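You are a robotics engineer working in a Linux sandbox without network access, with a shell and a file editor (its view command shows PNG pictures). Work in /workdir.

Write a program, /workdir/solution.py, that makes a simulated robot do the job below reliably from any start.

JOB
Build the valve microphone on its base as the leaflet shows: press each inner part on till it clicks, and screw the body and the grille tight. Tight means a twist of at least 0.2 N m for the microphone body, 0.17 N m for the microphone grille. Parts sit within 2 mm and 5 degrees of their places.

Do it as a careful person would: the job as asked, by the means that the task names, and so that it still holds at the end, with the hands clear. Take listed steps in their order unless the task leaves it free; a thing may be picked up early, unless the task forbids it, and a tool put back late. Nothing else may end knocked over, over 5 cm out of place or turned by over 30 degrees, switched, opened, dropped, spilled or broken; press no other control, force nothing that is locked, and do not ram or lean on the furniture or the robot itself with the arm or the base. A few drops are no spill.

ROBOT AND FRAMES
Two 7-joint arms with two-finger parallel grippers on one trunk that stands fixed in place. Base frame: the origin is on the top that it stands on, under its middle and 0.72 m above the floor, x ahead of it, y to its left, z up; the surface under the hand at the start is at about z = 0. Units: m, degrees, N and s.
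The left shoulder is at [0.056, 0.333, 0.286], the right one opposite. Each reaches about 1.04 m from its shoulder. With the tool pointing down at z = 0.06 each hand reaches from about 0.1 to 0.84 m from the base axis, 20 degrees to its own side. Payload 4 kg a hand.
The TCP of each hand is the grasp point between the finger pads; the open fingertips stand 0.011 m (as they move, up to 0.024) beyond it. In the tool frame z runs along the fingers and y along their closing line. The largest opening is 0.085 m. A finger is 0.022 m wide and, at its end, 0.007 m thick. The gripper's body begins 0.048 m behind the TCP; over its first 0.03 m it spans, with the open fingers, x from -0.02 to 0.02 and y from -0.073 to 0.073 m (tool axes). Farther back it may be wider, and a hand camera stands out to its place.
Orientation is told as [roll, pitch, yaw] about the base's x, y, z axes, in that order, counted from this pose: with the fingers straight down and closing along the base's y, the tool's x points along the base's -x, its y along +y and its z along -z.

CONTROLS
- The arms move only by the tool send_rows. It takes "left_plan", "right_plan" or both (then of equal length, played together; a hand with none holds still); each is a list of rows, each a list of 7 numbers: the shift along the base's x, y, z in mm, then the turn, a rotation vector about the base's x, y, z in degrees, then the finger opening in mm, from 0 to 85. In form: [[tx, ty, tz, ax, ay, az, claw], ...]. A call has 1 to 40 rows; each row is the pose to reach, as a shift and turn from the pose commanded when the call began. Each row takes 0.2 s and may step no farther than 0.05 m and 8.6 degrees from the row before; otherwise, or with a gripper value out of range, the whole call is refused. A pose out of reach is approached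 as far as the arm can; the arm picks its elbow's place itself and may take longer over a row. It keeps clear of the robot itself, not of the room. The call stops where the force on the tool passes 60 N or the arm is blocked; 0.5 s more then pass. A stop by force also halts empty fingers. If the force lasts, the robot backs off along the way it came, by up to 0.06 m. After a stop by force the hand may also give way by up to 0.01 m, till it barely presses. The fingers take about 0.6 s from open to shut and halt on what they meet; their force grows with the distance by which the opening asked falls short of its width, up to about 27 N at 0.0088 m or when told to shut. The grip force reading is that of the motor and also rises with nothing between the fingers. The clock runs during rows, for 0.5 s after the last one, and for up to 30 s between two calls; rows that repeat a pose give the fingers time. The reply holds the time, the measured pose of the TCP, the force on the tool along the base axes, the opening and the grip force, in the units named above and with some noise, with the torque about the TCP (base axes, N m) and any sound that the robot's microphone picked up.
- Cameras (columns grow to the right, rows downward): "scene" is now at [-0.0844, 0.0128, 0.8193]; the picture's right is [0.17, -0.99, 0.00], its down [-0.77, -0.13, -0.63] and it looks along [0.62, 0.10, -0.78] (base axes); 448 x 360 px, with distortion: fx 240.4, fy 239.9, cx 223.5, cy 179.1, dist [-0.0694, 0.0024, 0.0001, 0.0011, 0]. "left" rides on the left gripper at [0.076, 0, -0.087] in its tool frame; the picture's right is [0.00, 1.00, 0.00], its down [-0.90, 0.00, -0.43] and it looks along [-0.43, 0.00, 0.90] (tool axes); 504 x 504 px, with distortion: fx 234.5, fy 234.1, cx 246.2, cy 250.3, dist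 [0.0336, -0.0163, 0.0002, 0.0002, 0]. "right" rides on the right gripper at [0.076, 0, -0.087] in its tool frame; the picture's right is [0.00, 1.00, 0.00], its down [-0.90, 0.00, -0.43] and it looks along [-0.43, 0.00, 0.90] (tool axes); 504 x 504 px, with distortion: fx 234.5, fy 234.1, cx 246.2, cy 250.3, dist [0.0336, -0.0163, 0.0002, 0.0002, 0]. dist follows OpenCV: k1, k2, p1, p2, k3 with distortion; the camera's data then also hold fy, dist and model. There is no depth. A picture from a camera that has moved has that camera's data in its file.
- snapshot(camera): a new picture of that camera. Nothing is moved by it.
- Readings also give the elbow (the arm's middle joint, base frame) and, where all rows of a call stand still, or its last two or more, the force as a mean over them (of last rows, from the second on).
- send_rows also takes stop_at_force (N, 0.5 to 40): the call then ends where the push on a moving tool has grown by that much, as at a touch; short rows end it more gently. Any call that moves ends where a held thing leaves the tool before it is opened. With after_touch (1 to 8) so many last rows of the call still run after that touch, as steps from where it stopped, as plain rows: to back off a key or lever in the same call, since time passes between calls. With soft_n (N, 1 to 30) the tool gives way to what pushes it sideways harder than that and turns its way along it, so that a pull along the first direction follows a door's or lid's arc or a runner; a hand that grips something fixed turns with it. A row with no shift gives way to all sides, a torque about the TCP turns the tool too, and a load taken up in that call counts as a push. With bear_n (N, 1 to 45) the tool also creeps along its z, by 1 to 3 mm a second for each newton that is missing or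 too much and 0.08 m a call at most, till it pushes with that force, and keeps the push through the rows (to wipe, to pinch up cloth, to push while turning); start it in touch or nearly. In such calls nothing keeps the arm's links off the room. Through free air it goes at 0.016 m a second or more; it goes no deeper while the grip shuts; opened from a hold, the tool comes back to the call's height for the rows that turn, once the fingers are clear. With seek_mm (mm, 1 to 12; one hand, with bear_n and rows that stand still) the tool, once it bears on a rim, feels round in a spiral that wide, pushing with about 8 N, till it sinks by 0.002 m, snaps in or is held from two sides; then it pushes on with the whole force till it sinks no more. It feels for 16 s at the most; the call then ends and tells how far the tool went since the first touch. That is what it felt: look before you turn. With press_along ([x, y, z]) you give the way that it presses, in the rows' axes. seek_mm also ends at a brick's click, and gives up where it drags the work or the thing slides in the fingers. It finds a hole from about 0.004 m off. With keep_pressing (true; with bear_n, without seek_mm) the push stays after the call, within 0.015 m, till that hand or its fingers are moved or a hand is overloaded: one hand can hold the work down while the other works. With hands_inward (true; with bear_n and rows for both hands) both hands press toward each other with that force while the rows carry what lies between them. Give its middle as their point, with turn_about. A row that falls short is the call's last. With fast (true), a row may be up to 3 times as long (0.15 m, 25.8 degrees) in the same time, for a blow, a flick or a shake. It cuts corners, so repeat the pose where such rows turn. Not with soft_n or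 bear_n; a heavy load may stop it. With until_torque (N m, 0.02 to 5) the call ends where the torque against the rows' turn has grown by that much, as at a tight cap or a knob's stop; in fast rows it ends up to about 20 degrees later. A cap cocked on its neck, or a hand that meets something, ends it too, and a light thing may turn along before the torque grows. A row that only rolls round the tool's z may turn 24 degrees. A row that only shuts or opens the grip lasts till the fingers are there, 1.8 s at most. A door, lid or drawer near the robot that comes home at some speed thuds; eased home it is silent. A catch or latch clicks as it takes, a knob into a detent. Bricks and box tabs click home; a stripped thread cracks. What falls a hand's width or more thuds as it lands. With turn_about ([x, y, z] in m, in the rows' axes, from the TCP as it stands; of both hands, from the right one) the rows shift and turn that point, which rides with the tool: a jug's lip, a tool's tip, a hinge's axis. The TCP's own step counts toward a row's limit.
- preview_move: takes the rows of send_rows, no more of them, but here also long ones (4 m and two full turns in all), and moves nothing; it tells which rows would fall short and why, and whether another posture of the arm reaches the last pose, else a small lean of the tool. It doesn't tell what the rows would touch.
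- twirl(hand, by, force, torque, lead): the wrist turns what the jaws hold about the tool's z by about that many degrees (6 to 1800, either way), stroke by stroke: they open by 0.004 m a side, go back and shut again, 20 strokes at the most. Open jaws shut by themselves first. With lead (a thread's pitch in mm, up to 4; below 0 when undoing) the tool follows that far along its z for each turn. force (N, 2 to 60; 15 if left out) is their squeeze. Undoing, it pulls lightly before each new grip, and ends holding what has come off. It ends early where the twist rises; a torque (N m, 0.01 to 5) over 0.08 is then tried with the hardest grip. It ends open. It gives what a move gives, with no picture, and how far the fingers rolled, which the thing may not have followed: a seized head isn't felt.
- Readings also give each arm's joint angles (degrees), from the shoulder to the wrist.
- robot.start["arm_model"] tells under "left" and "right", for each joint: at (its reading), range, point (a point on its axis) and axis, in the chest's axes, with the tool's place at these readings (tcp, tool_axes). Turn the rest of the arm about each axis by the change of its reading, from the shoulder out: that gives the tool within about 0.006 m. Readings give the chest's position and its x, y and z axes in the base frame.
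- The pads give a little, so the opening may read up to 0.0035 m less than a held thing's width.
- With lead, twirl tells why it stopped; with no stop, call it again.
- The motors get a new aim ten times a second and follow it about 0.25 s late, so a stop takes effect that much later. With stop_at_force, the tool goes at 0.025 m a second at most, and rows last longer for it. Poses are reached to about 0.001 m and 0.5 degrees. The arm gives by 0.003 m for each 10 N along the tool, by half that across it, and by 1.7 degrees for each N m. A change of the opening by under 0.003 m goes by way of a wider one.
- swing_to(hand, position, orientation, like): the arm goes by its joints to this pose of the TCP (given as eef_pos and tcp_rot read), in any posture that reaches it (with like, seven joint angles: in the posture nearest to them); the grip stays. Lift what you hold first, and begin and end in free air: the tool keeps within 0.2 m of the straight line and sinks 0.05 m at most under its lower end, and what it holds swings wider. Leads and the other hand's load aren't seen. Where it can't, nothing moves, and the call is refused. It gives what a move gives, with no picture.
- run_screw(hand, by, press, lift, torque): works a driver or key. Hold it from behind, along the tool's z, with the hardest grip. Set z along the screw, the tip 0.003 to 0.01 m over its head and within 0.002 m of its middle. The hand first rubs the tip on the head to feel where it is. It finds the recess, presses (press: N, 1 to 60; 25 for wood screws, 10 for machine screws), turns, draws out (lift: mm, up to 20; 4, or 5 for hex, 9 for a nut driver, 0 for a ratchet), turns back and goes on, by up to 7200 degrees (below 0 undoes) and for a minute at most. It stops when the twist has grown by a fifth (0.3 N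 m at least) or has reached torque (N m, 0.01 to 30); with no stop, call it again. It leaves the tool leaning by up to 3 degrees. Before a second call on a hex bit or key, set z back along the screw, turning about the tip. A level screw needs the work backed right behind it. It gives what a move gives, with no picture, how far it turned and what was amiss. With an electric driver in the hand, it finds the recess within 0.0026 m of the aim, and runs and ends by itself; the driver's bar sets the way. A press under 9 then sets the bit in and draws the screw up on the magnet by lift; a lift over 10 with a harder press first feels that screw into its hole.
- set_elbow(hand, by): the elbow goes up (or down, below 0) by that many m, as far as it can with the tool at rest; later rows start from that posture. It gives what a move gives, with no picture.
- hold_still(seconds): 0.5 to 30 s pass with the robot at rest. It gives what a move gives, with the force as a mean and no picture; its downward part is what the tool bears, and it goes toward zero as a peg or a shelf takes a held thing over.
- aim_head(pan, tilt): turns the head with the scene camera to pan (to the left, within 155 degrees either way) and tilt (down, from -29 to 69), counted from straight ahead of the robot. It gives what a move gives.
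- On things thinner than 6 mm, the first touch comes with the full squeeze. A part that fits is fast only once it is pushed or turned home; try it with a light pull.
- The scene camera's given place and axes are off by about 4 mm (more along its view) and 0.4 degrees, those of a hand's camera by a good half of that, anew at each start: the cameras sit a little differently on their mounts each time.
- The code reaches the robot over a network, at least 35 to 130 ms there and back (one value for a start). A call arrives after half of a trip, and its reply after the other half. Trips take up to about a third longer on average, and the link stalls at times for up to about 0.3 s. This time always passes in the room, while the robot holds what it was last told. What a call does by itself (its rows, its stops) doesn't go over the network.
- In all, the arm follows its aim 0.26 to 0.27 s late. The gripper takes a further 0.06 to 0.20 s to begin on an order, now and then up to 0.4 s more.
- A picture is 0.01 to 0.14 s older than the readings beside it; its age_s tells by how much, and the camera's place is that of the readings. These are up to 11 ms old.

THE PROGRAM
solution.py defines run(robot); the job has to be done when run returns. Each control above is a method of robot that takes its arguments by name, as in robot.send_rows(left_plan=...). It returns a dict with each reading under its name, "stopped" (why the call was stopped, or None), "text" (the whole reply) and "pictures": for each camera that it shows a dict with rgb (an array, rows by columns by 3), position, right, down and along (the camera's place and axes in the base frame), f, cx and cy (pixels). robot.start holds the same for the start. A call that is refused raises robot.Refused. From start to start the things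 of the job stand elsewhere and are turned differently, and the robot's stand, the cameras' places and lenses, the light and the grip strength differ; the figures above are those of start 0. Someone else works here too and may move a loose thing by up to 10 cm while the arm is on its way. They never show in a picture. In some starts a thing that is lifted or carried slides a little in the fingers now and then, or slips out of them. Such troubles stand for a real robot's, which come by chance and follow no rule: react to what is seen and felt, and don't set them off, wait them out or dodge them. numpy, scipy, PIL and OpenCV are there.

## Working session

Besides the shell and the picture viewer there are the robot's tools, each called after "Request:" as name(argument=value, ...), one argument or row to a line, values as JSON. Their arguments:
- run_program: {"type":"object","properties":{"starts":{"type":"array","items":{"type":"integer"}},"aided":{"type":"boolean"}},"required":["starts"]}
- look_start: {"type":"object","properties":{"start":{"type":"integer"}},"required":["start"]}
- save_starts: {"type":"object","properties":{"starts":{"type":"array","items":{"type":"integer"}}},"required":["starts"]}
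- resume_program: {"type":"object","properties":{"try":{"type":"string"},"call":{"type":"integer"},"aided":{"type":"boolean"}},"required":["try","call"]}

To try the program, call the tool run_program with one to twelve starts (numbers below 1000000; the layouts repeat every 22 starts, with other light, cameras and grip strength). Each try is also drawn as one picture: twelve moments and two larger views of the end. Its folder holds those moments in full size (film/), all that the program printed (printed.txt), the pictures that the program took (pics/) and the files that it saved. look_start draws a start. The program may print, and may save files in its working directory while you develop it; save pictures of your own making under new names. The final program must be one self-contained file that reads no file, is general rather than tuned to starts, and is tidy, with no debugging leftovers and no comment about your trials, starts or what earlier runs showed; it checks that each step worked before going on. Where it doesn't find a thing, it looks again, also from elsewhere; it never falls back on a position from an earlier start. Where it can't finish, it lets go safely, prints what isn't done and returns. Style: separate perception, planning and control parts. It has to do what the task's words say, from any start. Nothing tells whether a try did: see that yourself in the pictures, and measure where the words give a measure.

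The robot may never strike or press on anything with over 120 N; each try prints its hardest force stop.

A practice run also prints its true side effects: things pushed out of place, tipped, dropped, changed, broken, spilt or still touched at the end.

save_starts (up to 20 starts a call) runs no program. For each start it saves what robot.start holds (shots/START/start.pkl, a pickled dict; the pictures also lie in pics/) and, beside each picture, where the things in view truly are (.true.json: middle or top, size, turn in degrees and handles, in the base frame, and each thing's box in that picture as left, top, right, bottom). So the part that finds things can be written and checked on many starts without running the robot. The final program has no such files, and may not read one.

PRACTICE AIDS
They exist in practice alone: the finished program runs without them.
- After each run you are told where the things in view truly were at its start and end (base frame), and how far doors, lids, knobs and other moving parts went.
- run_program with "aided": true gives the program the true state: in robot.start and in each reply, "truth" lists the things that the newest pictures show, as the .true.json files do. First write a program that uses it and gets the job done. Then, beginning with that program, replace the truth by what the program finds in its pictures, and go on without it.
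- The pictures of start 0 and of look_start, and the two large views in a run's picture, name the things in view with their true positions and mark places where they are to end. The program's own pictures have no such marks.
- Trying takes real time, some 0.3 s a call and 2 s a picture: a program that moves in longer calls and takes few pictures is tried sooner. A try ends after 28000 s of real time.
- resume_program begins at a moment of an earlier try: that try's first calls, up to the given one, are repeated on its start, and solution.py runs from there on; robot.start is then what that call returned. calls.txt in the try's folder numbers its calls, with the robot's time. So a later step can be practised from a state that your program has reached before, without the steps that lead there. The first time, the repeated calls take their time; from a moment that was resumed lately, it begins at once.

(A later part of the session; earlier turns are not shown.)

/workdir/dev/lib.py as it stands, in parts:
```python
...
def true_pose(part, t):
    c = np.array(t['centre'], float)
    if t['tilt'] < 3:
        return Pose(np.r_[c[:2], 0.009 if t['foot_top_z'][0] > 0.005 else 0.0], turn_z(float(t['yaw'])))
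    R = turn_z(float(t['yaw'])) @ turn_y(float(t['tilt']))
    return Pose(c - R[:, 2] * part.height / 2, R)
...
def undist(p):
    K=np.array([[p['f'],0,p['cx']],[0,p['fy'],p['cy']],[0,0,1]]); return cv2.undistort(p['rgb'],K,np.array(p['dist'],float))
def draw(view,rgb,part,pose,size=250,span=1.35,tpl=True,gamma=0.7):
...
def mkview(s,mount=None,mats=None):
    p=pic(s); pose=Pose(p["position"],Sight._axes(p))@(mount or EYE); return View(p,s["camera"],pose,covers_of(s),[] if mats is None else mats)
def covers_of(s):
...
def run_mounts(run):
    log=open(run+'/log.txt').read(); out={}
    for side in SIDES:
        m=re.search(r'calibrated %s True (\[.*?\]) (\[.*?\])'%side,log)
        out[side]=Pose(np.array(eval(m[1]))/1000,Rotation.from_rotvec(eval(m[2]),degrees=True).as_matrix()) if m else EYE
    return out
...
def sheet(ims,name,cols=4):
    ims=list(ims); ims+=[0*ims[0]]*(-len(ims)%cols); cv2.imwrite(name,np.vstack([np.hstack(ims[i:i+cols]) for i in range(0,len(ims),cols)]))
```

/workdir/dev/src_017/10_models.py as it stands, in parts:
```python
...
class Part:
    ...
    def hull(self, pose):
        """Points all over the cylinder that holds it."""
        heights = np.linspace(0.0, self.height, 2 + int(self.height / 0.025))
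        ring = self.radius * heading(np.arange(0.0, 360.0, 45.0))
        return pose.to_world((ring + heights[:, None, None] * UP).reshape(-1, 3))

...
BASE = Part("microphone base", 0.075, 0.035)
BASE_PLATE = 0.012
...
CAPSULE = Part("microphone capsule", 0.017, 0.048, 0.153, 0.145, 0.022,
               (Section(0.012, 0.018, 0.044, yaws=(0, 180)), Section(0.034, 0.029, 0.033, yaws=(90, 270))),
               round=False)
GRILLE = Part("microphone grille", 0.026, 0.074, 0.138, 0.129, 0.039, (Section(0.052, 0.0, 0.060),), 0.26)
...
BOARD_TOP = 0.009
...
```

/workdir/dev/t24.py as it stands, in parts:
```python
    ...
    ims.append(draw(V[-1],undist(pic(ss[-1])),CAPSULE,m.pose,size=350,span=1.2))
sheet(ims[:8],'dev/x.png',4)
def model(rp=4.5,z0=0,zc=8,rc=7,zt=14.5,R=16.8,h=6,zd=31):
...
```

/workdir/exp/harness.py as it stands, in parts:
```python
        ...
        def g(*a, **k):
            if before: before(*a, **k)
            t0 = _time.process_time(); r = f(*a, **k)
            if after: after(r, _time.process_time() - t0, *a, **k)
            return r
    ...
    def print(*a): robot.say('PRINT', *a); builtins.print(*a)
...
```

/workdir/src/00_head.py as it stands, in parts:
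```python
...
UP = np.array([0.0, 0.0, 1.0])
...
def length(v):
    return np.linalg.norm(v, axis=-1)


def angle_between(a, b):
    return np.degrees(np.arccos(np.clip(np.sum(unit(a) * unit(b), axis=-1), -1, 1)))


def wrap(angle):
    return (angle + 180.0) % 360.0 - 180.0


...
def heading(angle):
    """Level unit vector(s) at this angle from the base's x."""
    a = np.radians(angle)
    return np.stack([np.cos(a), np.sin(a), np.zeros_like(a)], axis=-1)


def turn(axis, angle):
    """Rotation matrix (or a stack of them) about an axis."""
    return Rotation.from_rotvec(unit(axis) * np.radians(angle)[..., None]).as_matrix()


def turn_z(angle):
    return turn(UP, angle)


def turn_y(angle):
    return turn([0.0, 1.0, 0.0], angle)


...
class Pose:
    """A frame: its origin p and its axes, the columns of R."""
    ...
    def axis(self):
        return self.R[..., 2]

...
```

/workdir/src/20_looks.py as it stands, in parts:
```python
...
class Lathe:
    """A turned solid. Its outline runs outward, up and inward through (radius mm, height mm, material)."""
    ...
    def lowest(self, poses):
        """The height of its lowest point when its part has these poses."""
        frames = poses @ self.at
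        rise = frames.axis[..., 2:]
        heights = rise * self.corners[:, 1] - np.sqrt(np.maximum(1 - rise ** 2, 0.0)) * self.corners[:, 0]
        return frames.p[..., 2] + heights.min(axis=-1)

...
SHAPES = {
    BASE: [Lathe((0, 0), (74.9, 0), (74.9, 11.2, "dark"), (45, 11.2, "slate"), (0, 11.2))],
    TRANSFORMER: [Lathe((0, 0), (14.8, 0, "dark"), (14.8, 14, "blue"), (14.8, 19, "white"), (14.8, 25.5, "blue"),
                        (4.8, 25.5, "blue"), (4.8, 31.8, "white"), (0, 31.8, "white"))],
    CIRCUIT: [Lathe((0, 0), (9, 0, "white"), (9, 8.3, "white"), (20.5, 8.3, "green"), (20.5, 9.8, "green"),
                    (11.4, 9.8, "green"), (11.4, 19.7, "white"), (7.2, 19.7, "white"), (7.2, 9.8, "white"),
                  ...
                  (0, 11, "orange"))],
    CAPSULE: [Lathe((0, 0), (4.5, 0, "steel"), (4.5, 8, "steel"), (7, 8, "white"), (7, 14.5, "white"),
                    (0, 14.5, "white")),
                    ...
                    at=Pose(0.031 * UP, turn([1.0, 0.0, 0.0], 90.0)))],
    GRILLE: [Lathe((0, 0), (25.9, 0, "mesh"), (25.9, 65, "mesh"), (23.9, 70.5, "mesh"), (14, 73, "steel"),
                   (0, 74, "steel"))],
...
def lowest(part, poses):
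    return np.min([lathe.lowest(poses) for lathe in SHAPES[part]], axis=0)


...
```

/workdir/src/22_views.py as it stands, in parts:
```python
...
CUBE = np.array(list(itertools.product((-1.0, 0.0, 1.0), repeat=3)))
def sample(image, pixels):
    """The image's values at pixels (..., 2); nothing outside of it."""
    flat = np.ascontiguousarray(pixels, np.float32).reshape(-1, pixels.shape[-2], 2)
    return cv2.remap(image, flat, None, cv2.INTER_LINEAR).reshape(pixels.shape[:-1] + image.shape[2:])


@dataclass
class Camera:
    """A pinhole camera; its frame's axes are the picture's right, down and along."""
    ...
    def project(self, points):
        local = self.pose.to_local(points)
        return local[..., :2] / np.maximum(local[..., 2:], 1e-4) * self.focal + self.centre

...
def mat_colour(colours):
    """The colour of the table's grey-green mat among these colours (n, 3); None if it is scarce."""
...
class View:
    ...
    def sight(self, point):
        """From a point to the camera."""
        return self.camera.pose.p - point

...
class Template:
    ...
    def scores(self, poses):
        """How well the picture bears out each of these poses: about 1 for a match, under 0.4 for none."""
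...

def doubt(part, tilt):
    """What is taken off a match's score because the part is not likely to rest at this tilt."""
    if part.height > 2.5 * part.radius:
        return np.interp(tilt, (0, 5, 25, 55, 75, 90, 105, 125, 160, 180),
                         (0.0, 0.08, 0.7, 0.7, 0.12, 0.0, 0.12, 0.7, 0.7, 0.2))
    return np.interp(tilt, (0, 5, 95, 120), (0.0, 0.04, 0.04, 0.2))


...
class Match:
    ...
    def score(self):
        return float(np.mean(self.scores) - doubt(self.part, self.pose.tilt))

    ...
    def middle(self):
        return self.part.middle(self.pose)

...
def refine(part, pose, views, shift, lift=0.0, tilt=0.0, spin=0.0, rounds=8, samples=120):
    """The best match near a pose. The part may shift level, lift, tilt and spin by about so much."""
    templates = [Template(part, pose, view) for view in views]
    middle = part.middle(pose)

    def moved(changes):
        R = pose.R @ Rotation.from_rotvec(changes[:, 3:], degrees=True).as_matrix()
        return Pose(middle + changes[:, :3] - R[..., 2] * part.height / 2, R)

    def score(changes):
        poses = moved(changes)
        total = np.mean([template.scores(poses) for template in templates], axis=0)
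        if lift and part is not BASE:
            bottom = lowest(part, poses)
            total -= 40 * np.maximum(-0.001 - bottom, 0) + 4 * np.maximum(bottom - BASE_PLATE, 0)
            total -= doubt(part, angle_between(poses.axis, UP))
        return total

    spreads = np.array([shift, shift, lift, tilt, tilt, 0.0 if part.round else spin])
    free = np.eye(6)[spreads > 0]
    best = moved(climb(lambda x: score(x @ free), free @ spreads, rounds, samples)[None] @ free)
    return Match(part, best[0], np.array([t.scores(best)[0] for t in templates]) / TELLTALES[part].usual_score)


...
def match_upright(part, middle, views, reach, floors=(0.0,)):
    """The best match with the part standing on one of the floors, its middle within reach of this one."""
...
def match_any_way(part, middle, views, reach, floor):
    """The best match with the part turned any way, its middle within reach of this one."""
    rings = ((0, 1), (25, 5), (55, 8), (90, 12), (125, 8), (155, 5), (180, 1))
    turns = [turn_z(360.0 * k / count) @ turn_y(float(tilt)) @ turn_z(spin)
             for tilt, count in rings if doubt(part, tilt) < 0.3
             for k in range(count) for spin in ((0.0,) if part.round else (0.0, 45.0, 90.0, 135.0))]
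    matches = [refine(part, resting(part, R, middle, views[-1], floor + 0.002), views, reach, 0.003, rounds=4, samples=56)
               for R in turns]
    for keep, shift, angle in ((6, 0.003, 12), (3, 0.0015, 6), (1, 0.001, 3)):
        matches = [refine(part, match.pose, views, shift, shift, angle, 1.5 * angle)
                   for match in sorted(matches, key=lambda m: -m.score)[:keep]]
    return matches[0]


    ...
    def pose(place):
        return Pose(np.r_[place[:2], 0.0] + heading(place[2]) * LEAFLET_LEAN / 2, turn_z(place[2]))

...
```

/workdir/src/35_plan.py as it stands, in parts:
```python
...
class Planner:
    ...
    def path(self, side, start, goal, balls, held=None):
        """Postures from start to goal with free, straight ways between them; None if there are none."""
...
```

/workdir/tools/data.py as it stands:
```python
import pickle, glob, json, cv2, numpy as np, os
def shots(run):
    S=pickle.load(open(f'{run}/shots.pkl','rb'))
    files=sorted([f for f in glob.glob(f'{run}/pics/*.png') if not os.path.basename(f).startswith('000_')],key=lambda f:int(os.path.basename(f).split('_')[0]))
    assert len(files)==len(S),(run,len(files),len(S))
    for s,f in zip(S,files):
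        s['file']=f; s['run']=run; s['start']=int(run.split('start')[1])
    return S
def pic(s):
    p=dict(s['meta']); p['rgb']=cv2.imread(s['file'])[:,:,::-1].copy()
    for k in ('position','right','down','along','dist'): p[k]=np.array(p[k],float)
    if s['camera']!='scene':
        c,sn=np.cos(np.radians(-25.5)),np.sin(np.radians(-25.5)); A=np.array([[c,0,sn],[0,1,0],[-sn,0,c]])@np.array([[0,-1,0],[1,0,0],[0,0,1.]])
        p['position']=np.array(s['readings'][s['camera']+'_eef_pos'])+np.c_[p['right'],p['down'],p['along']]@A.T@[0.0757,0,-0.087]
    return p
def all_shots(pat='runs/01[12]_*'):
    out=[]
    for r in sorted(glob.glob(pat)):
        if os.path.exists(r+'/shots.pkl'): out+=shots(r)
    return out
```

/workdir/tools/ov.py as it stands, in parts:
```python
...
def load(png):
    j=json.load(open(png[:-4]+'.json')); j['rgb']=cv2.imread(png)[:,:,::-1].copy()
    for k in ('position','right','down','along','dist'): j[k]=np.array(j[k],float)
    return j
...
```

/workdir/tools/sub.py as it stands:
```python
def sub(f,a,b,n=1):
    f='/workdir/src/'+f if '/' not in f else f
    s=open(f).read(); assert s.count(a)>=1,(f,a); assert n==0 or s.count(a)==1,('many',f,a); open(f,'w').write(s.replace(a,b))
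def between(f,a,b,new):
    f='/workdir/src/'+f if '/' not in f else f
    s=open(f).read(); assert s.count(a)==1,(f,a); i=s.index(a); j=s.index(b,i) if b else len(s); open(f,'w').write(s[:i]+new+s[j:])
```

```bash
cd /workdir; python3 - <<'E'
import sys; sys.path.insert(0,'tools')
from sub import *
between('20_looks.py','    CAPSULE: [Lathe(','    GRILLE: [Lathe','''    CAPSULE: [Lathe((0, 0), (4, 0, "steel"), (4, 9, "steel"), (6.6, 9, "white"), (6.6, 14.5, "white"),
                    (0, 14.5, "white")),
              Lathe((0, -6), (13, -6), (16.9, -6, "brass"), (16.9, 6, "brass"), (13, 6, "brass"), (0, 6),
                    at=Pose(0.031 * UP, turn([1.0, 0.0, 0.0], 90.0)))],
''')
f='22_views.py'
sub(f,'''def doubt(part, tilt):
    """What is taken off a match's score because the part is not likely to rest at this tilt."""
''','''def doubt(part, R):
    """What is taken off a match's score because the part is not likely to rest turned this way."""
    tilt = angle_between(R[..., 2], UP)
    if not part.round:      # on the edge of its disc, it comes to lie at a lesser tilt
        tilt = tilt * (1.4 - 0.4 * np.abs(R[..., 2, 1]))
''')
sub(f,'doubt(self.part, self.pose.tilt)','doubt(self.part, self.pose.R)')
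sub(f,'''            total -= 40 * np.maximum(-0.001 - bottom, 0) + 4 * np.maximum(bottom - BASE_PLATE, 0)
            total -= doubt(part, angle_between(poses.axis, UP))
''','''            total -= 40 * np.maximum(-0.001 - bottom, 0) + 10 * np.maximum(bottom - BASE_PLATE, 0) + doubt(part, poses.R)
''')
sub(f,'''    turns = [turn_z(360.0 * k / count) @ turn_y(float(tilt)) @ turn_z(spin)
             for tilt, count in rings if doubt(part, tilt) < 0.3
''','''    turns = [turn_z(360.0 * k / count) @ turn_y(float(tilt)) @ turn_z(spin) for tilt, count in rings
''')
sub(f,'''               for R in turns]''','''               for R in turns if doubt(part, R) < 0.3]''')
E
cat > dev/t26.py <<'E'
exec(open('/workdir/dev/lib.py').read())
import multiprocessing as mp
G=pickle.load(open('dev/caps.pkl','rb'))
def one(g):
    run,M,ss=g; V=[mkview(s,M[s['camera']]) for s in ss]; t=ss[0]['all_truth'][CAPSULE.name]; c=np.array(t['centre'])
    up=match_upright(CAPSULE,c+[.002,.002,0],V[:2],0.005,(0.0,BOARD_TOP)); m=match_any_way(CAPSULE,c+[.002,-.002,0],V[:2],0.005,0.0)
    b=m if m.pose.tilt>5 and m.score>up.score else up
    hd=wrap(np.degrees(np.arctan2(b.pose.axis[1],b.pose.axis[0]))-t['yaw']+90) if t['tilt']>45 else (np.degrees(np.arctan2(b.pose.R[1,0],b.pose.R[0,0]))-t['yaw']+90)%180-90
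    return f"{run[-3:]}/{ss[0]['call']} t{t['tilt']} up {up.score:.2f} any {m.score:.2f} t{m.pose.tilt:.0f} e{length(b.middle-c)*1000:.1f} h{hd:.0f}"
with mp.Pool(2) as P: r=P.map(one,[g for i,g in enumerate(G) if g[2][0]['all_truth'][CAPSULE.name]['tilt']<45 or i%3==0])
for i in range(0,len(r),3): print(' | '.join(r[i:i+3]))
E
python3 dev/t26.py
cat > dev/t27.py <<'E'
# far single views of the capsule: score with and without the diaphragm
exec(open('/workdir/dev/lib.py').read())
new=SHAPES[CAPSULE]; old=[new[0],Lathe((0,-6),(16.9,-6,"brass"),(16.9,6,"brass"),(0,6,"brass"),at=new[1].at)]; out=[]
for run in sorted(glob.glob('runs/018_*')):
    M=run_mounts(run); n=0
    for s in shots(run):
        t=[x for x in s['truth'] or [] if x['name']==CAPSULE.name]
        if s['camera']=='scene' or not t or s['call']>60 or n>5: continue
        tp=true_pose(CAPSULE,t[0]); v=mkview(s,M[s['camera']]); d=length(v.sight(tp.p))
        if d>0.62 or v.at(v.open,CAPSULE.hull(tp)).mean()<0.95: continue
        n+=1; row=[d]
        for sh in (old,new):
            SHAPES[CAPSULE]=sh; row.append(match_upright(CAPSULE,CAPSULE.middle(tp),[v],0.006,(0.0,BOARD_TOP)).score)
        out.append(row)
out=np.array(sorted(out)); print(out.T)
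E
python3 dev/t27.py
```

```text
100/288 t0 up 0.94 any 1.02 t0 e0.9 h0 | 103/318 t0 up 1.06 any 1.10 t0 e0.4 h-2 | 105/326 t0 up 1.04 any 1.06 t0 e0.7 h-1
107/307 t0 up 1.05 any 1.08 t0 e0.4 h-0 | 108/338 t0 up 1.00 any 1.12 t0 e0.6 h-0 | 109/254 t0 up 1.07 any 1.08 t0 e0.8 h-1
110/492 t0 up 0.89 any 0.91 t0 e0.6 h-0 | 111/276 t0 up 0.98 any 1.00 t64 e7.4 h1 | 114/325 t0 up 1.13 any 1.15 t64 e7.6 h-0
t95/294 t0 up 0.99 any 1.00 t0 e0.5 h-2 | 115/307 t0 up 0.95 any 0.97 t0 e1.4 h-2 | 116/267 t0 up 0.96 any 0.97 t0 e0.5 h-0
116/292 t0 up 1.13 any 1.13 t0 e0.9 h0 | 116/369 t92 up 0.21 any 1.08 t90 e0.7 h3 | 116/412 t92 up 0.27 any 1.09 t92 e0.5 h1
116/457 t92 up 0.27 any 1.03 t92 e0.6 h0 | 116/484 t92 up 0.27 any 1.03 t93 e0.4 h0 | 116/550 t92 up 0.23 any 1.12 t92 e0.3 h-0
118/349 t0 up 1.03 any 1.04 t0 e0.5 h-0 | 119/276 t0 up 0.98 any 0.99 t64 e7.4 h-1 | 120/280 t0 up 0.96 any 0.96 t0 e0.2 h-0
120/306 t0 up 1.14 any 1.15 t0 e0.8 h-0 | 121/270 t0 up 0.97 any 1.02 t0 e0.5 h-0 | 123/277 t0 up 0.80 any 0.84 t64 e7.1 h1
124/271 t0 up 1.04 any 1.08 t0 e0.6 h-1 | 126/299 t0 up 1.00 any 1.01 t0 e0.7 h-0 | 134/257 t0 up 1.15 any 1.17 t0 e0.7 h-0
135/376 t0 up 0.99 any 1.03 t0 e0.3 h-1 | 135/460 t92 up 0.25 any 1.17 t90 e0.3 h-2 | 135/549 t92 up 0.17 any 1.20 t91 e0.4 h-1
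135/648 t92 up 0.20 any 1.20 t91 e0.3 h-1 | 135/740 t92 up 0.21 any 1.17 t91 e0.5 h-2 | 135/798 t92 up 0.29 any 1.10 t90 e1.0 h0
135/863 t92 up 0.18 any 1.19 t91 e0.5 h-2
[[0.29 0.3  0.3  0.3  0.3  0.31 0.31 0.31 0.31 0.31 0.32 0.32 0.32 0.32 0.32 0.32 0.33 0.34 0.34 0.37 0.38 0.39 0.39 0.39 0.41 0.41 0.42 0.43 0.45 0.47 0.47 0.49 0.56 0.61 0.62]
 [1.13 1.02 1.17 0.89 1.17 1.01 1.16 0.83 0.99 1.14 1.09 1.13 1.07 1.1  1.11 1.17 0.96 1.13 1.03 0.84 0.89 0.77 0.77 0.7  1.12 1.16 1.1  0.78 0.71 0.77 0.76 0.7  0.83 0.42 0.35]
 [1.13 1.02 1.17 0.89 1.17 1.01 1.15 0.95 0.99 1.13 1.08 1.13 1.07 1.09 1.1  1.17 0.96 1.11 1.01 0.85 0.88 0.76 0.77 0.7  1.07 1.13 1.07 0.79 0.71 0.74 0.77 0.71 0.83 0.42 0.35]]
```

```bash
cd /workdir; python3 - <<'E'
import sys; sys.path.insert(0,'tools')
from sub import *
f='22_views.py'
sub(f,'''def doubt(part, R):
    """What is taken off a match's score because the part is not likely to rest turned this way."""
''','''def unsteadiness(part, R):
    """How unlikely the part is to rest turned this way, as a share of a match's score."""
''')
sub(f,'''@dataclass
class Match:''','''def doubt(part, poses):
    """What is taken off a match's score because the part would be unsteady, afloat or sunk in the table."""
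    if part is BASE:
        return 0.0
    bottom = lowest(part, poses)
    return unsteadiness(part, poses.R) + 40 * np.abs(bottom - np.clip(bottom, -0.001, BOARD_TOP + 0.001))


@dataclass
class Match:''')
sub(f,'doubt(self.part, self.pose.R)','doubt(self.part, self.pose)')
between(f,'''        total = np.mean([template.scores(poses)''','''    spreads = np.array([shift''','''        return np.mean([template.scores(poses) for template in templates], axis=0) - doubt(part, poses)

''')
sub(f,'if doubt(part, R) < 0.3]','if unsteadiness(part, R) < 0.3]')
E
python3 dev/t26.py
```

```text
100/288 t0 up 0.94 any 1.02 t0 e0.9 h0 | 103/318 t0 up 1.06 any 1.10 t0 e0.4 h-2 | 105/326 t0 up 1.04 any 1.06 t0 e0.7 h-1
107/307 t0 up 1.05 any 1.08 t0 e0.4 h-0 | 108/338 t0 up 1.00 any 1.12 t0 e0.6 h-0 | 109/254 t0 up 1.07 any 1.08 t0 e0.8 h-1
110/492 t0 up 0.89 any 0.91 t0 e0.6 h-0 | 111/276 t0 up 0.98 any 0.98 t0 e0.7 h0 | 114/325 t0 up 1.13 any 1.13 t0 e0.2 h-0
t95/294 t0 up 0.99 any 1.00 t0 e0.5 h-2 | 115/307 t0 up 0.95 any 0.97 t0 e1.4 h-2 | 116/267 t0 up 0.96 any 0.97 t0 e0.5 h-0
116/292 t0 up 1.13 any 1.13 t0 e0.9 h0 | 116/369 t92 up 0.21 any 1.08 t90 e0.7 h3 | 116/412 t92 up 0.27 any 1.09 t92 e0.5 h1
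116/457 t92 up 0.27 any 1.03 t92 e0.6 h0 | 116/484 t92 up 0.27 any 1.03 t93 e0.4 h0 | 116/550 t92 up 0.23 any 1.12 t92 e0.3 h-0
118/349 t0 up 1.03 any 1.04 t0 e0.5 h-0 | 119/276 t0 up 0.98 any 0.97 t0 e0.1 h0 | 120/280 t0 up 0.96 any 0.96 t0 e0.2 h-0
120/306 t0 up 1.14 any 1.15 t0 e0.8 h-0 | 121/270 t0 up 0.97 any 1.02 t0 e0.5 h-0 | 123/277 t0 up 0.80 any 0.81 t0 e0.4 h0
124/271 t0 up 1.04 any 1.08 t0 e0.6 h-1 | 126/299 t0 up 1.00 any 1.01 t0 e0.7 h-0 | 134/257 t0 up 1.15 any 1.17 t0 e0.7 h-0
135/376 t0 up 0.99 any 1.03 t0 e0.3 h-1 | 135/460 t92 up 0.25 any 1.17 t90 e0.3 h-2 | 135/549 t92 up 0.17 any 1.20 t91 e0.4 h-1
135/648 t92 up 0.20 any 1.20 t91 e0.3 h-1 | 135/740 t92 up 0.21 any 1.17 t91 e0.5 h-2 | 135/798 t92 up 0.29 any 1.10 t90 e1.0 h0
135/863 t92 up 0.18 any 1.19 t91 e0.5 h-2
```

```bash
cd /workdir; ls view pics | head -40; ls runs/009_start3/pics | head -30; ls shots/1 shots/1/pics
```

```text
pics:

view:
a.png
b.png
leaf.png
m.png
m2.png
s0.png
s1.png
000_left.json
000_left.png
000_right.json
000_right.png
000_scene.json
000_scene.png
007_left.json
007_left.png
009_left.json
009_left.png
016_left.json
016_left.png
018_left.json
018_left.png
023_scene.json
023_scene.png
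025_scene.json
025_scene.png
shots/1:
pics
start.pkl

shots/1/pics:
000_left.json
000_left.png
000_left.true.json
000_right.json
000_right.png
000_right.true.json
000_scene.json
000_scene.png
000_scene.true.json
```

View /workdir/view/leaf.png

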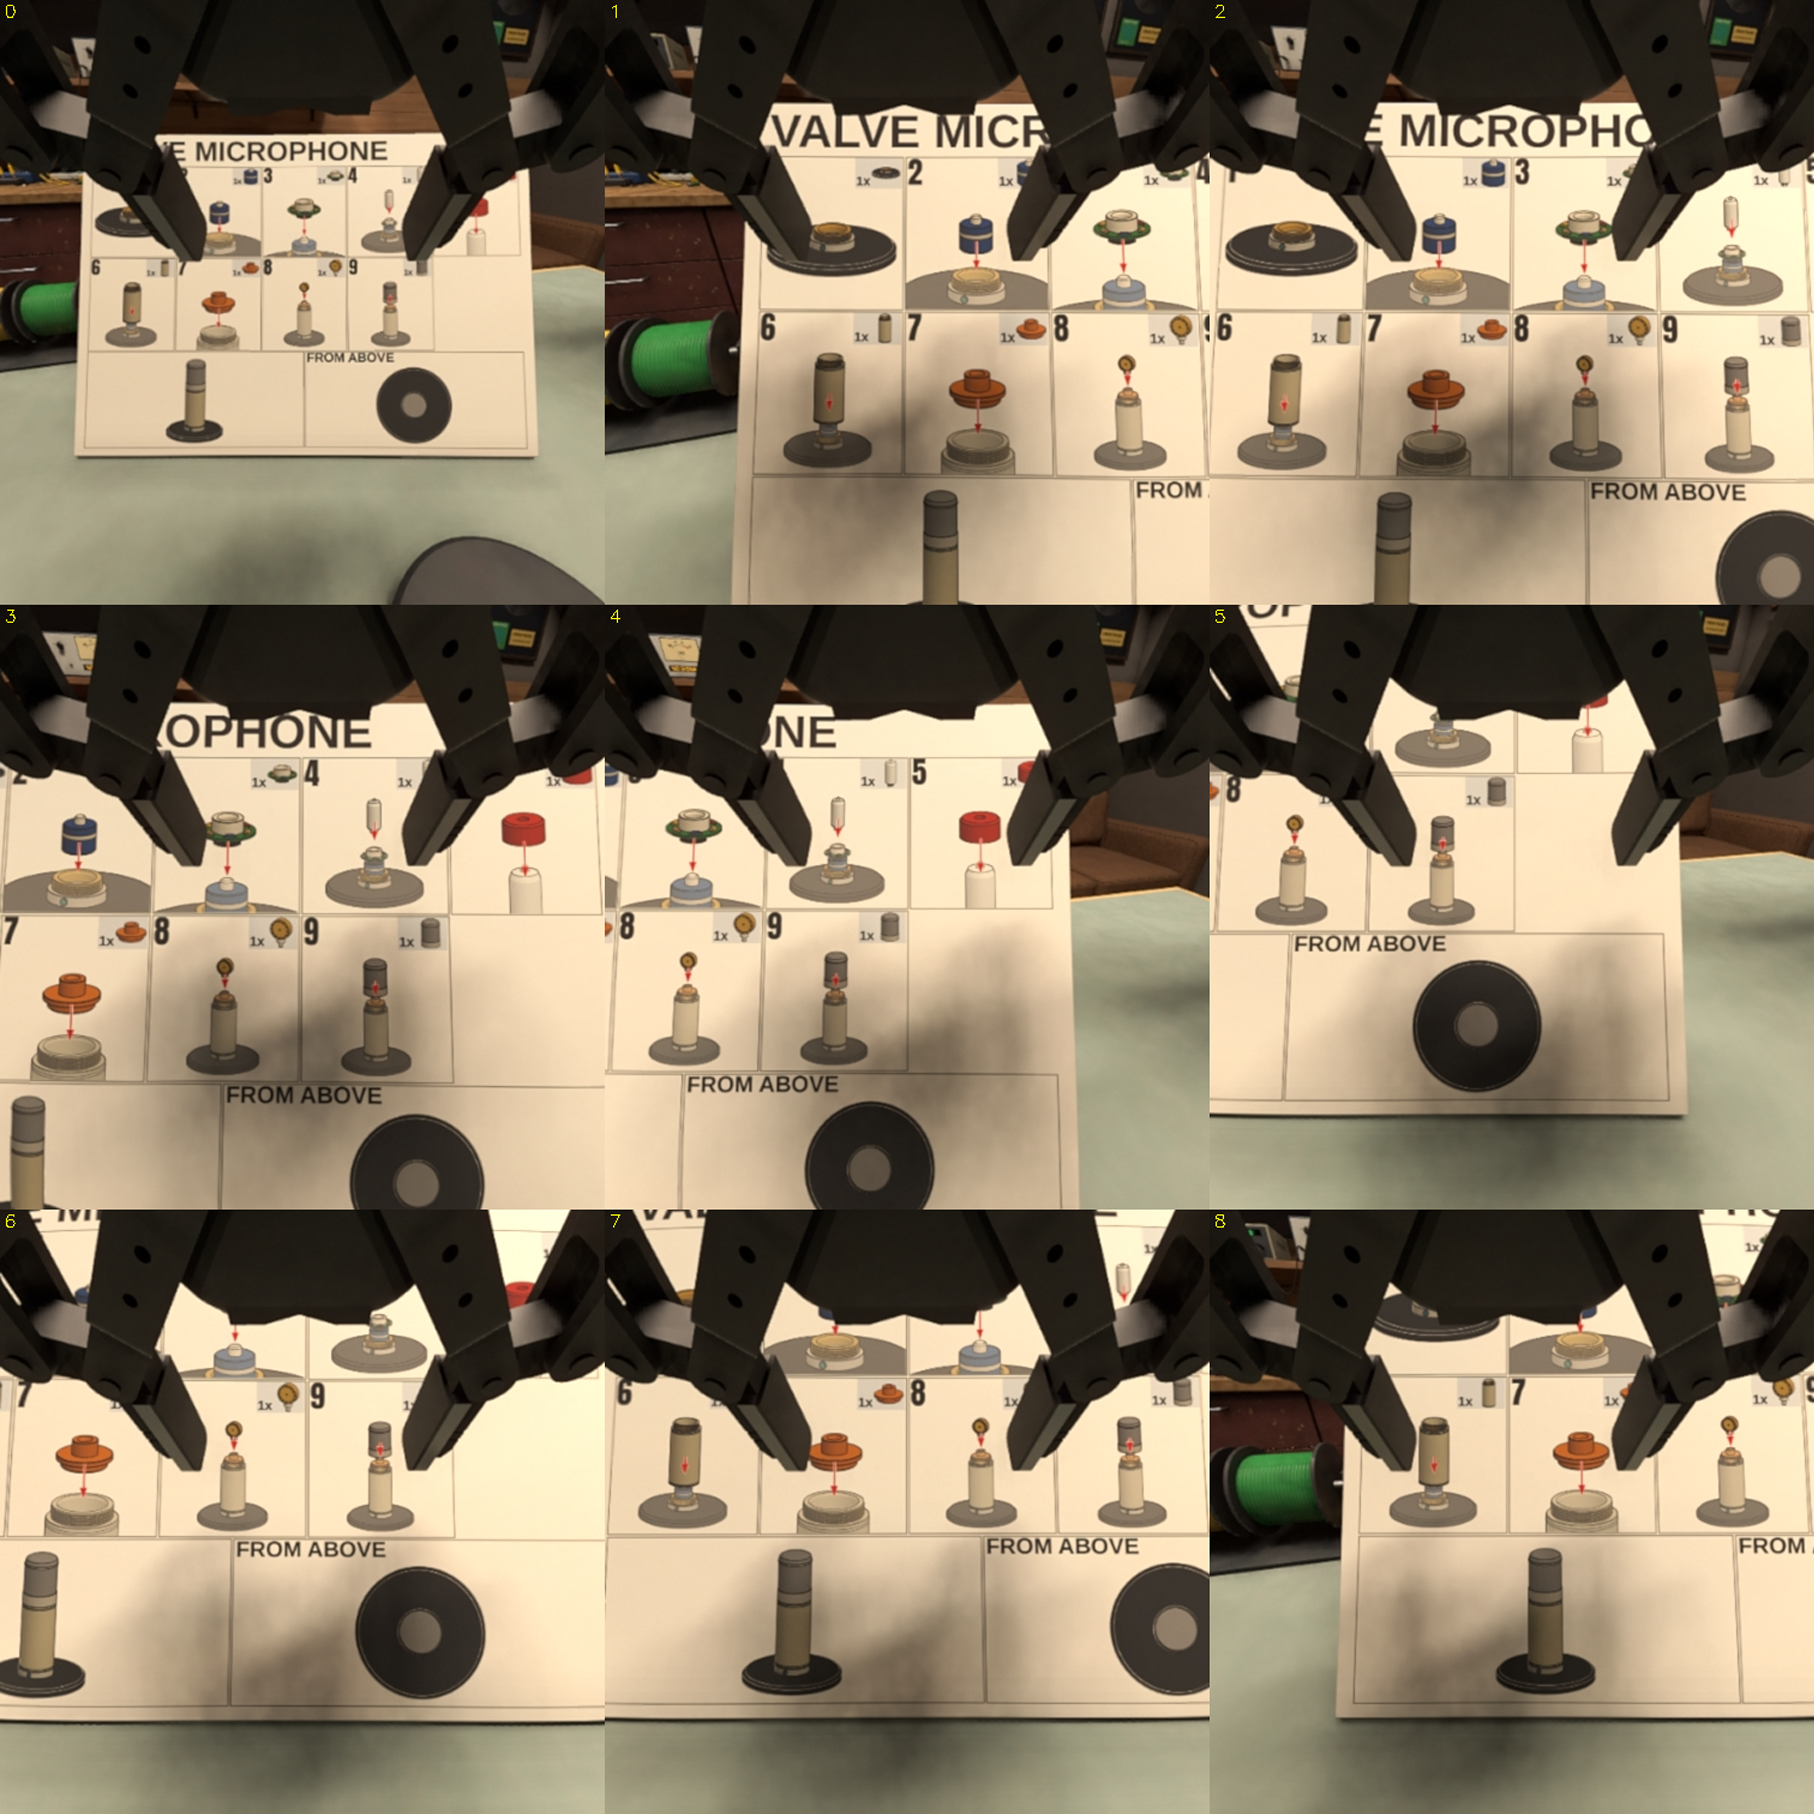

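```bash
cd /workdir; cat > dev/t28.py <<'E'
exec(open('/workdir/dev/lib.py').read())
ims=[]
for run in sorted(glob.glob('runs/018_*')):
    M=run_mounts(run); best=[]
    for s in shots(run):
        if s['camera']=='scene' or not any(x['name']==BASE.name for x in s['truth'] or []): continue
        t=s['all_truth'][BASE.name]; c=np.array(t['centre']); d=np.array(s['meta']['position'])-c
        az=wrap(np.degrees(np.arctan2(d[1],d[0]))-t['yaw']+90); sl=angle_between(d,UP)
        if abs(az)<50 and 40<sl<70 and angle_between(-d,s['meta']['along'])<38: best.append((length(d),az,sl,s))
    for d,az,sl,s in sorted(best,key=lambda b:b[0])[:1]:
        v=mkview(s,M[s['camera']]); tp=true_pose(BASE,s['all_truth'][BASE.name]); im=draw(v,undist(pic(s)),BASE,tp,tpl=False,size=260,span=0.55)
        cv2.putText(im,'%s %.2f az%.0f s%.0f'%(run[-3:],d,az,sl),(3,15),0,0.5,(0,255,255)); ims.append(im)
sheet(ims[:10],'dev/x.png',5)
E
python3 dev/t28.py; python3 -c "
import cv2
im=cv2.imread('/workdir/view/leaf.png'); a=cv2.resize(im[900:1090,150:460],None,fx=3,fy=3,interpolation=cv2.INTER_CUBIC); b=cv2.resize(im[800:930,0:130],(370,570),interpolation=cv2.INTER_CUBIC)
import numpy as np; x=cv2.imread('/workdir/dev/x.png'); cv2.imwrite('/workdir/dev/x.png',np.vstack([x,np.hstack([a,b])]))"
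```

```text
(no output)
```

View /workdir/dev/x.png

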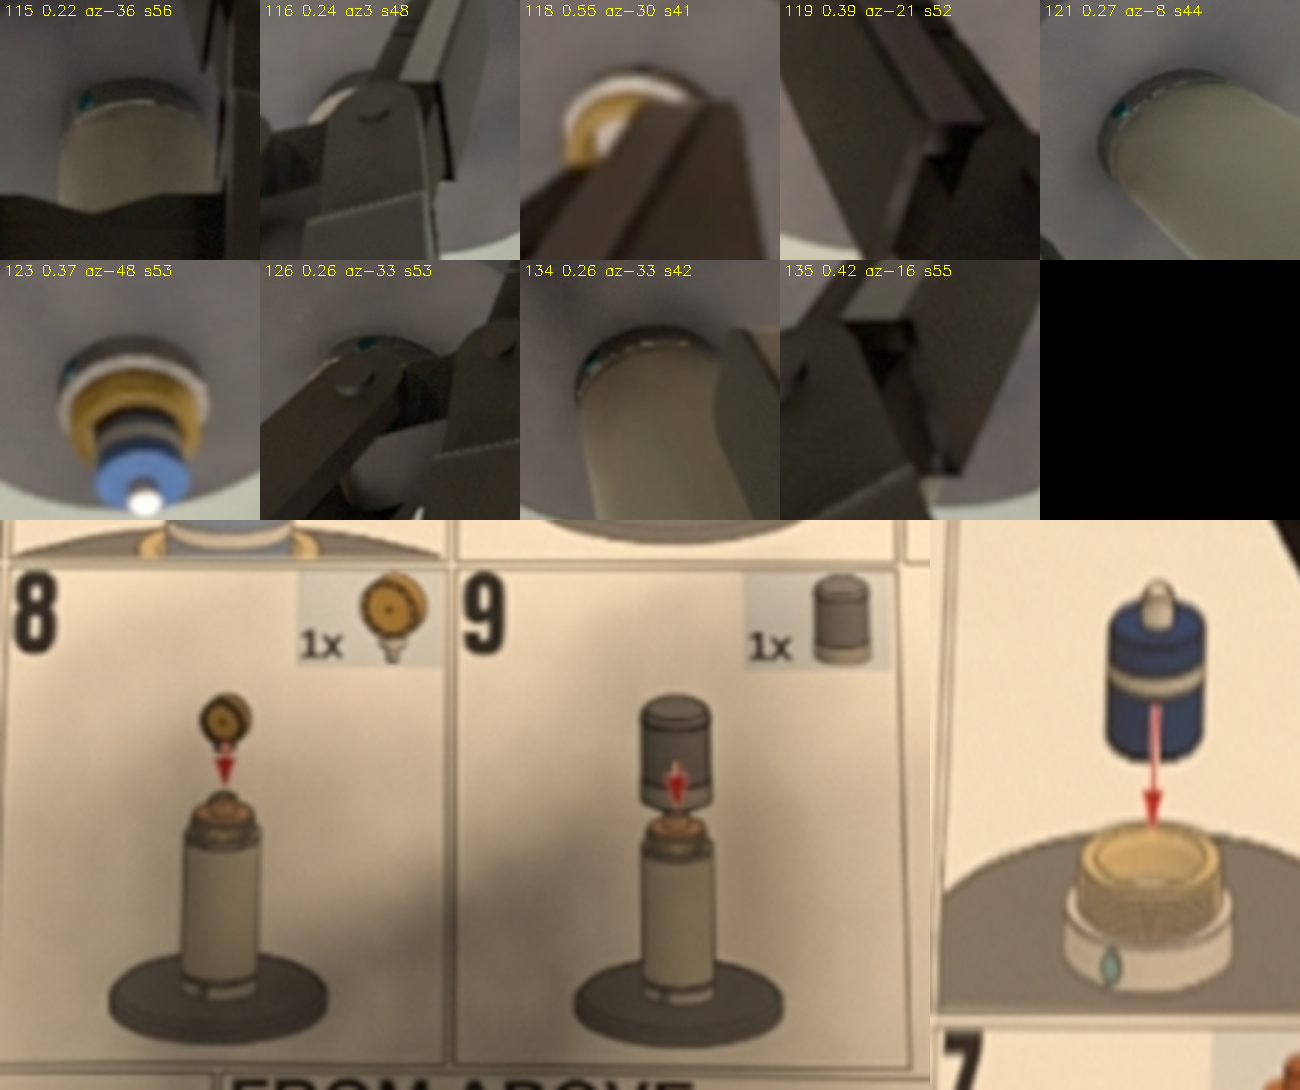

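```bash
cd /workdir; cat > dev/t29.py <<'E'
exec(open('/workdir/dev/lib.py').read())
import multiprocessing as mp
def one(run):
    if not os.path.exists(run+'/shots.pkl'): return []
    M=run_mounts(run); out=[]
    for s in shots(run):
        if s['camera']=='scene' or not any(x['name']==BASE.name for x in s['truth'] or []): continue
        t=s['all_truth'][BASE.name]; c=np.array(t['centre']); d=np.array(s['meta']['position'])-c
        az=wrap(np.degrees(np.arctan2(d[1],d[0]))-t['yaw']+90); sl=angle_between(d,UP)
        if abs(az)<70 and 25<sl<75 and length(d)<0.36 and angle_between(-d,s['meta']['along'])<48:
            v=mkview(s,M[s['camera']]); b=c*[1,1,0]; P=b+0.0265*heading(t['yaw']-90.)+0.018*UP
            if not v.at(v.open,P+0.005*CUBE).all(): continue
            rgb=np.float32(undist(pic(s))); logs=np.log(cv2.GaussianBlur(rgb,(0,0),0.7)+8); col=np.dstack([logs.mean(2),logs[...,0]-logs[...,1],logs[...,2]-logs[...,1]])
            mat=mat_colour(col[v.open][::7])
            if mat is None: continue
            a,z=np.meshgrid(np.arange(-30,31,1.),np.arange(0.008,0.030,0.001)); pts=b+0.0265*heading(t['yaw']-90+a)+z[...,None]*UP
            im=sample(np.float32(col-mat),v.camera.project(pts)); out.append((run[-3:],s['call'],length(d),az,sl,im))
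    return out
with mp.Pool(2) as P: R=sum(P.map(one,sorted(glob.glob('runs/01[78]_*'))),[])
pickle.dump(R,open('dev/badge.pkl','wb')); print(len(R))
for r in R[::max(1,len(R)//25)]:
    im=r[5]; i,j=np.unravel_index(im[...,1].argmin(),im.shape[:2]); print(r[0],r[1],'d%.2f az%.0f sl%.0f'%r[2:5],'peak a',j-30,'z',i+8,(im[i,j]*100).round(),'collar',(np.median(im[8:12,[5,10,50,55]].reshape(-1,3),axis=0)*100).round())
E
python3 dev/t29.py
```

```text
63
100 159 d0.33 az67 sl46 peak a 5 z 22 [-126.   -1.    3.] collar [-100.    8.    4.]
100 219 d0.29 az-51 sl34 peak a -7 z 24 [-113.  -16.    5.] collar [-72.   7.   6.]
103 13 d0.30 az34 sl28 peak a 0 z 21 [-81.   1.   3.] collar [-85.   9.   2.]
103 32 d0.35 az23 sl40 peak a -1 z 19 [-138.  -28.    6.] collar [-117.    8.    2.]
103 136 d0.25 az37 sl35 peak a 4 z 22 [-136.  -56.    9.] collar [-83.   7.   5.]
103 284 d0.34 az-18 sl54 peak a 0 z 21 [-158.  -69.    8.] collar [-136.    7.    3.]
105 56 d0.34 az58 sl44 peak a 2 z 22 [-121.   -8.    6.] collar [-117.    8.    3.]
105 86 d0.30 az-3 sl48 peak a -1 z 20 [-143.  -59.    8.] collar [-124.    8.    4.]
105 228 d0.29 az-33 sl44 peak a -2 z 22 [-141.  -69.    9.] collar [-97.   7.   6.]
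105 356 d0.33 az-29 sl58 peak a -1 z 19 [-161.  -67.    8.] collar [-127.    8.    1.]
107 357 d0.30 az-55 sl50 peak a -2 z 21 [-163.  -34.    7.] collar [-107.    8.    5.]
108 70 d0.31 az47 sl42 peak a 0 z 21 [-140.  -22.    1.] collar [-96.   8.   4.]
108 189 d0.35 az38 sl52 peak a -1 z 21 [-160.  -23.    3.] collar [-117.    9.    3.]
110 395 d0.27 az40 sl27 peak a 1 z 22 [-130.  -21.    7.] collar [-136.    9.    3.]
111 126 d0.32 az-34 sl45 peak a -1 z 22 [-195.  -37.   11.] collar [-145.    8.    6.]
114 76 d0.18 az53 sl26 peak a 1 z 18 [-190.   -9.    1.] collar [-150.   14.   -2.]
114 232 d0.34 az49 sl41 peak a -4 z 18 [-130.   -4.    0.] collar [-100.    9.   -0.]
114 239 d0.26 az2 sl54 peak a 0 z 21 [-198.  -65.    8.] collar [-157.    9.    4.]
115 180 d0.31 az-57 sl33 peak a 21 z 9 [-88.   4.   5.] collar [-87.  10.   4.]
115 250 d0.27 az-43 sl46 peak a 0 z 21 [-166.  -49.    6.] collar [-109.    8.    5.]
115 258 d0.29 az-47 sl59 peak a -3 z 21 [-147.  -53.    7.] collar [-109.    9.    4.]
115 343 d0.32 az-66 sl49 peak a 2 z 20 [-134.   -3.    5.] collar [-120.   10.    6.]
116 40 d0.29 az30 sl50 peak a 1 z 21 [-164.  -52.    8.] collar [-124.    8.    5.]
116 131 d0.29 az20 sl35 peak a 0 z 21 [-145.  -17.    4.] collar [-127.   10.    5.]
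116 144 d0.33 az10 sl43 peak a 0 z 21 [-180.  -39.    6.] collar [-132.   -2.    5.]
121 103 d0.26 az-8 sl34 peak a 1 z 20 [-199.  -32.    4.] collar [-128.    8.    3.]
121 299 d0.27 az-8 sl44 peak a 3 z 22 [-203.  -67.    9.] collar [-118.    8.    6.]
123 120 d0.24 az-54 sl40 peak a -1 z 20 [-123.  -24.   10.] collar [-81.   8.   6.]
126 333 d0.29 az-0 sl43 peak a 2 z 21 [-210.  -51.    4.] collar [-120.    8.    4.]
134 196 d0.36 az40 sl53 peak a 3 z 22 [-187.  -49.    2.] collar [-103.    7.    6.]
134 312 d0.26 az-33 sl42 peak a 1 z 21 [-199.  -39.    7.] collar [-154.   11.    3.]
135 345 d0.28 az38 sl32 peak a 3 z 23 [-139.  -26.    5.] collar [-110.    9.    6.]
```

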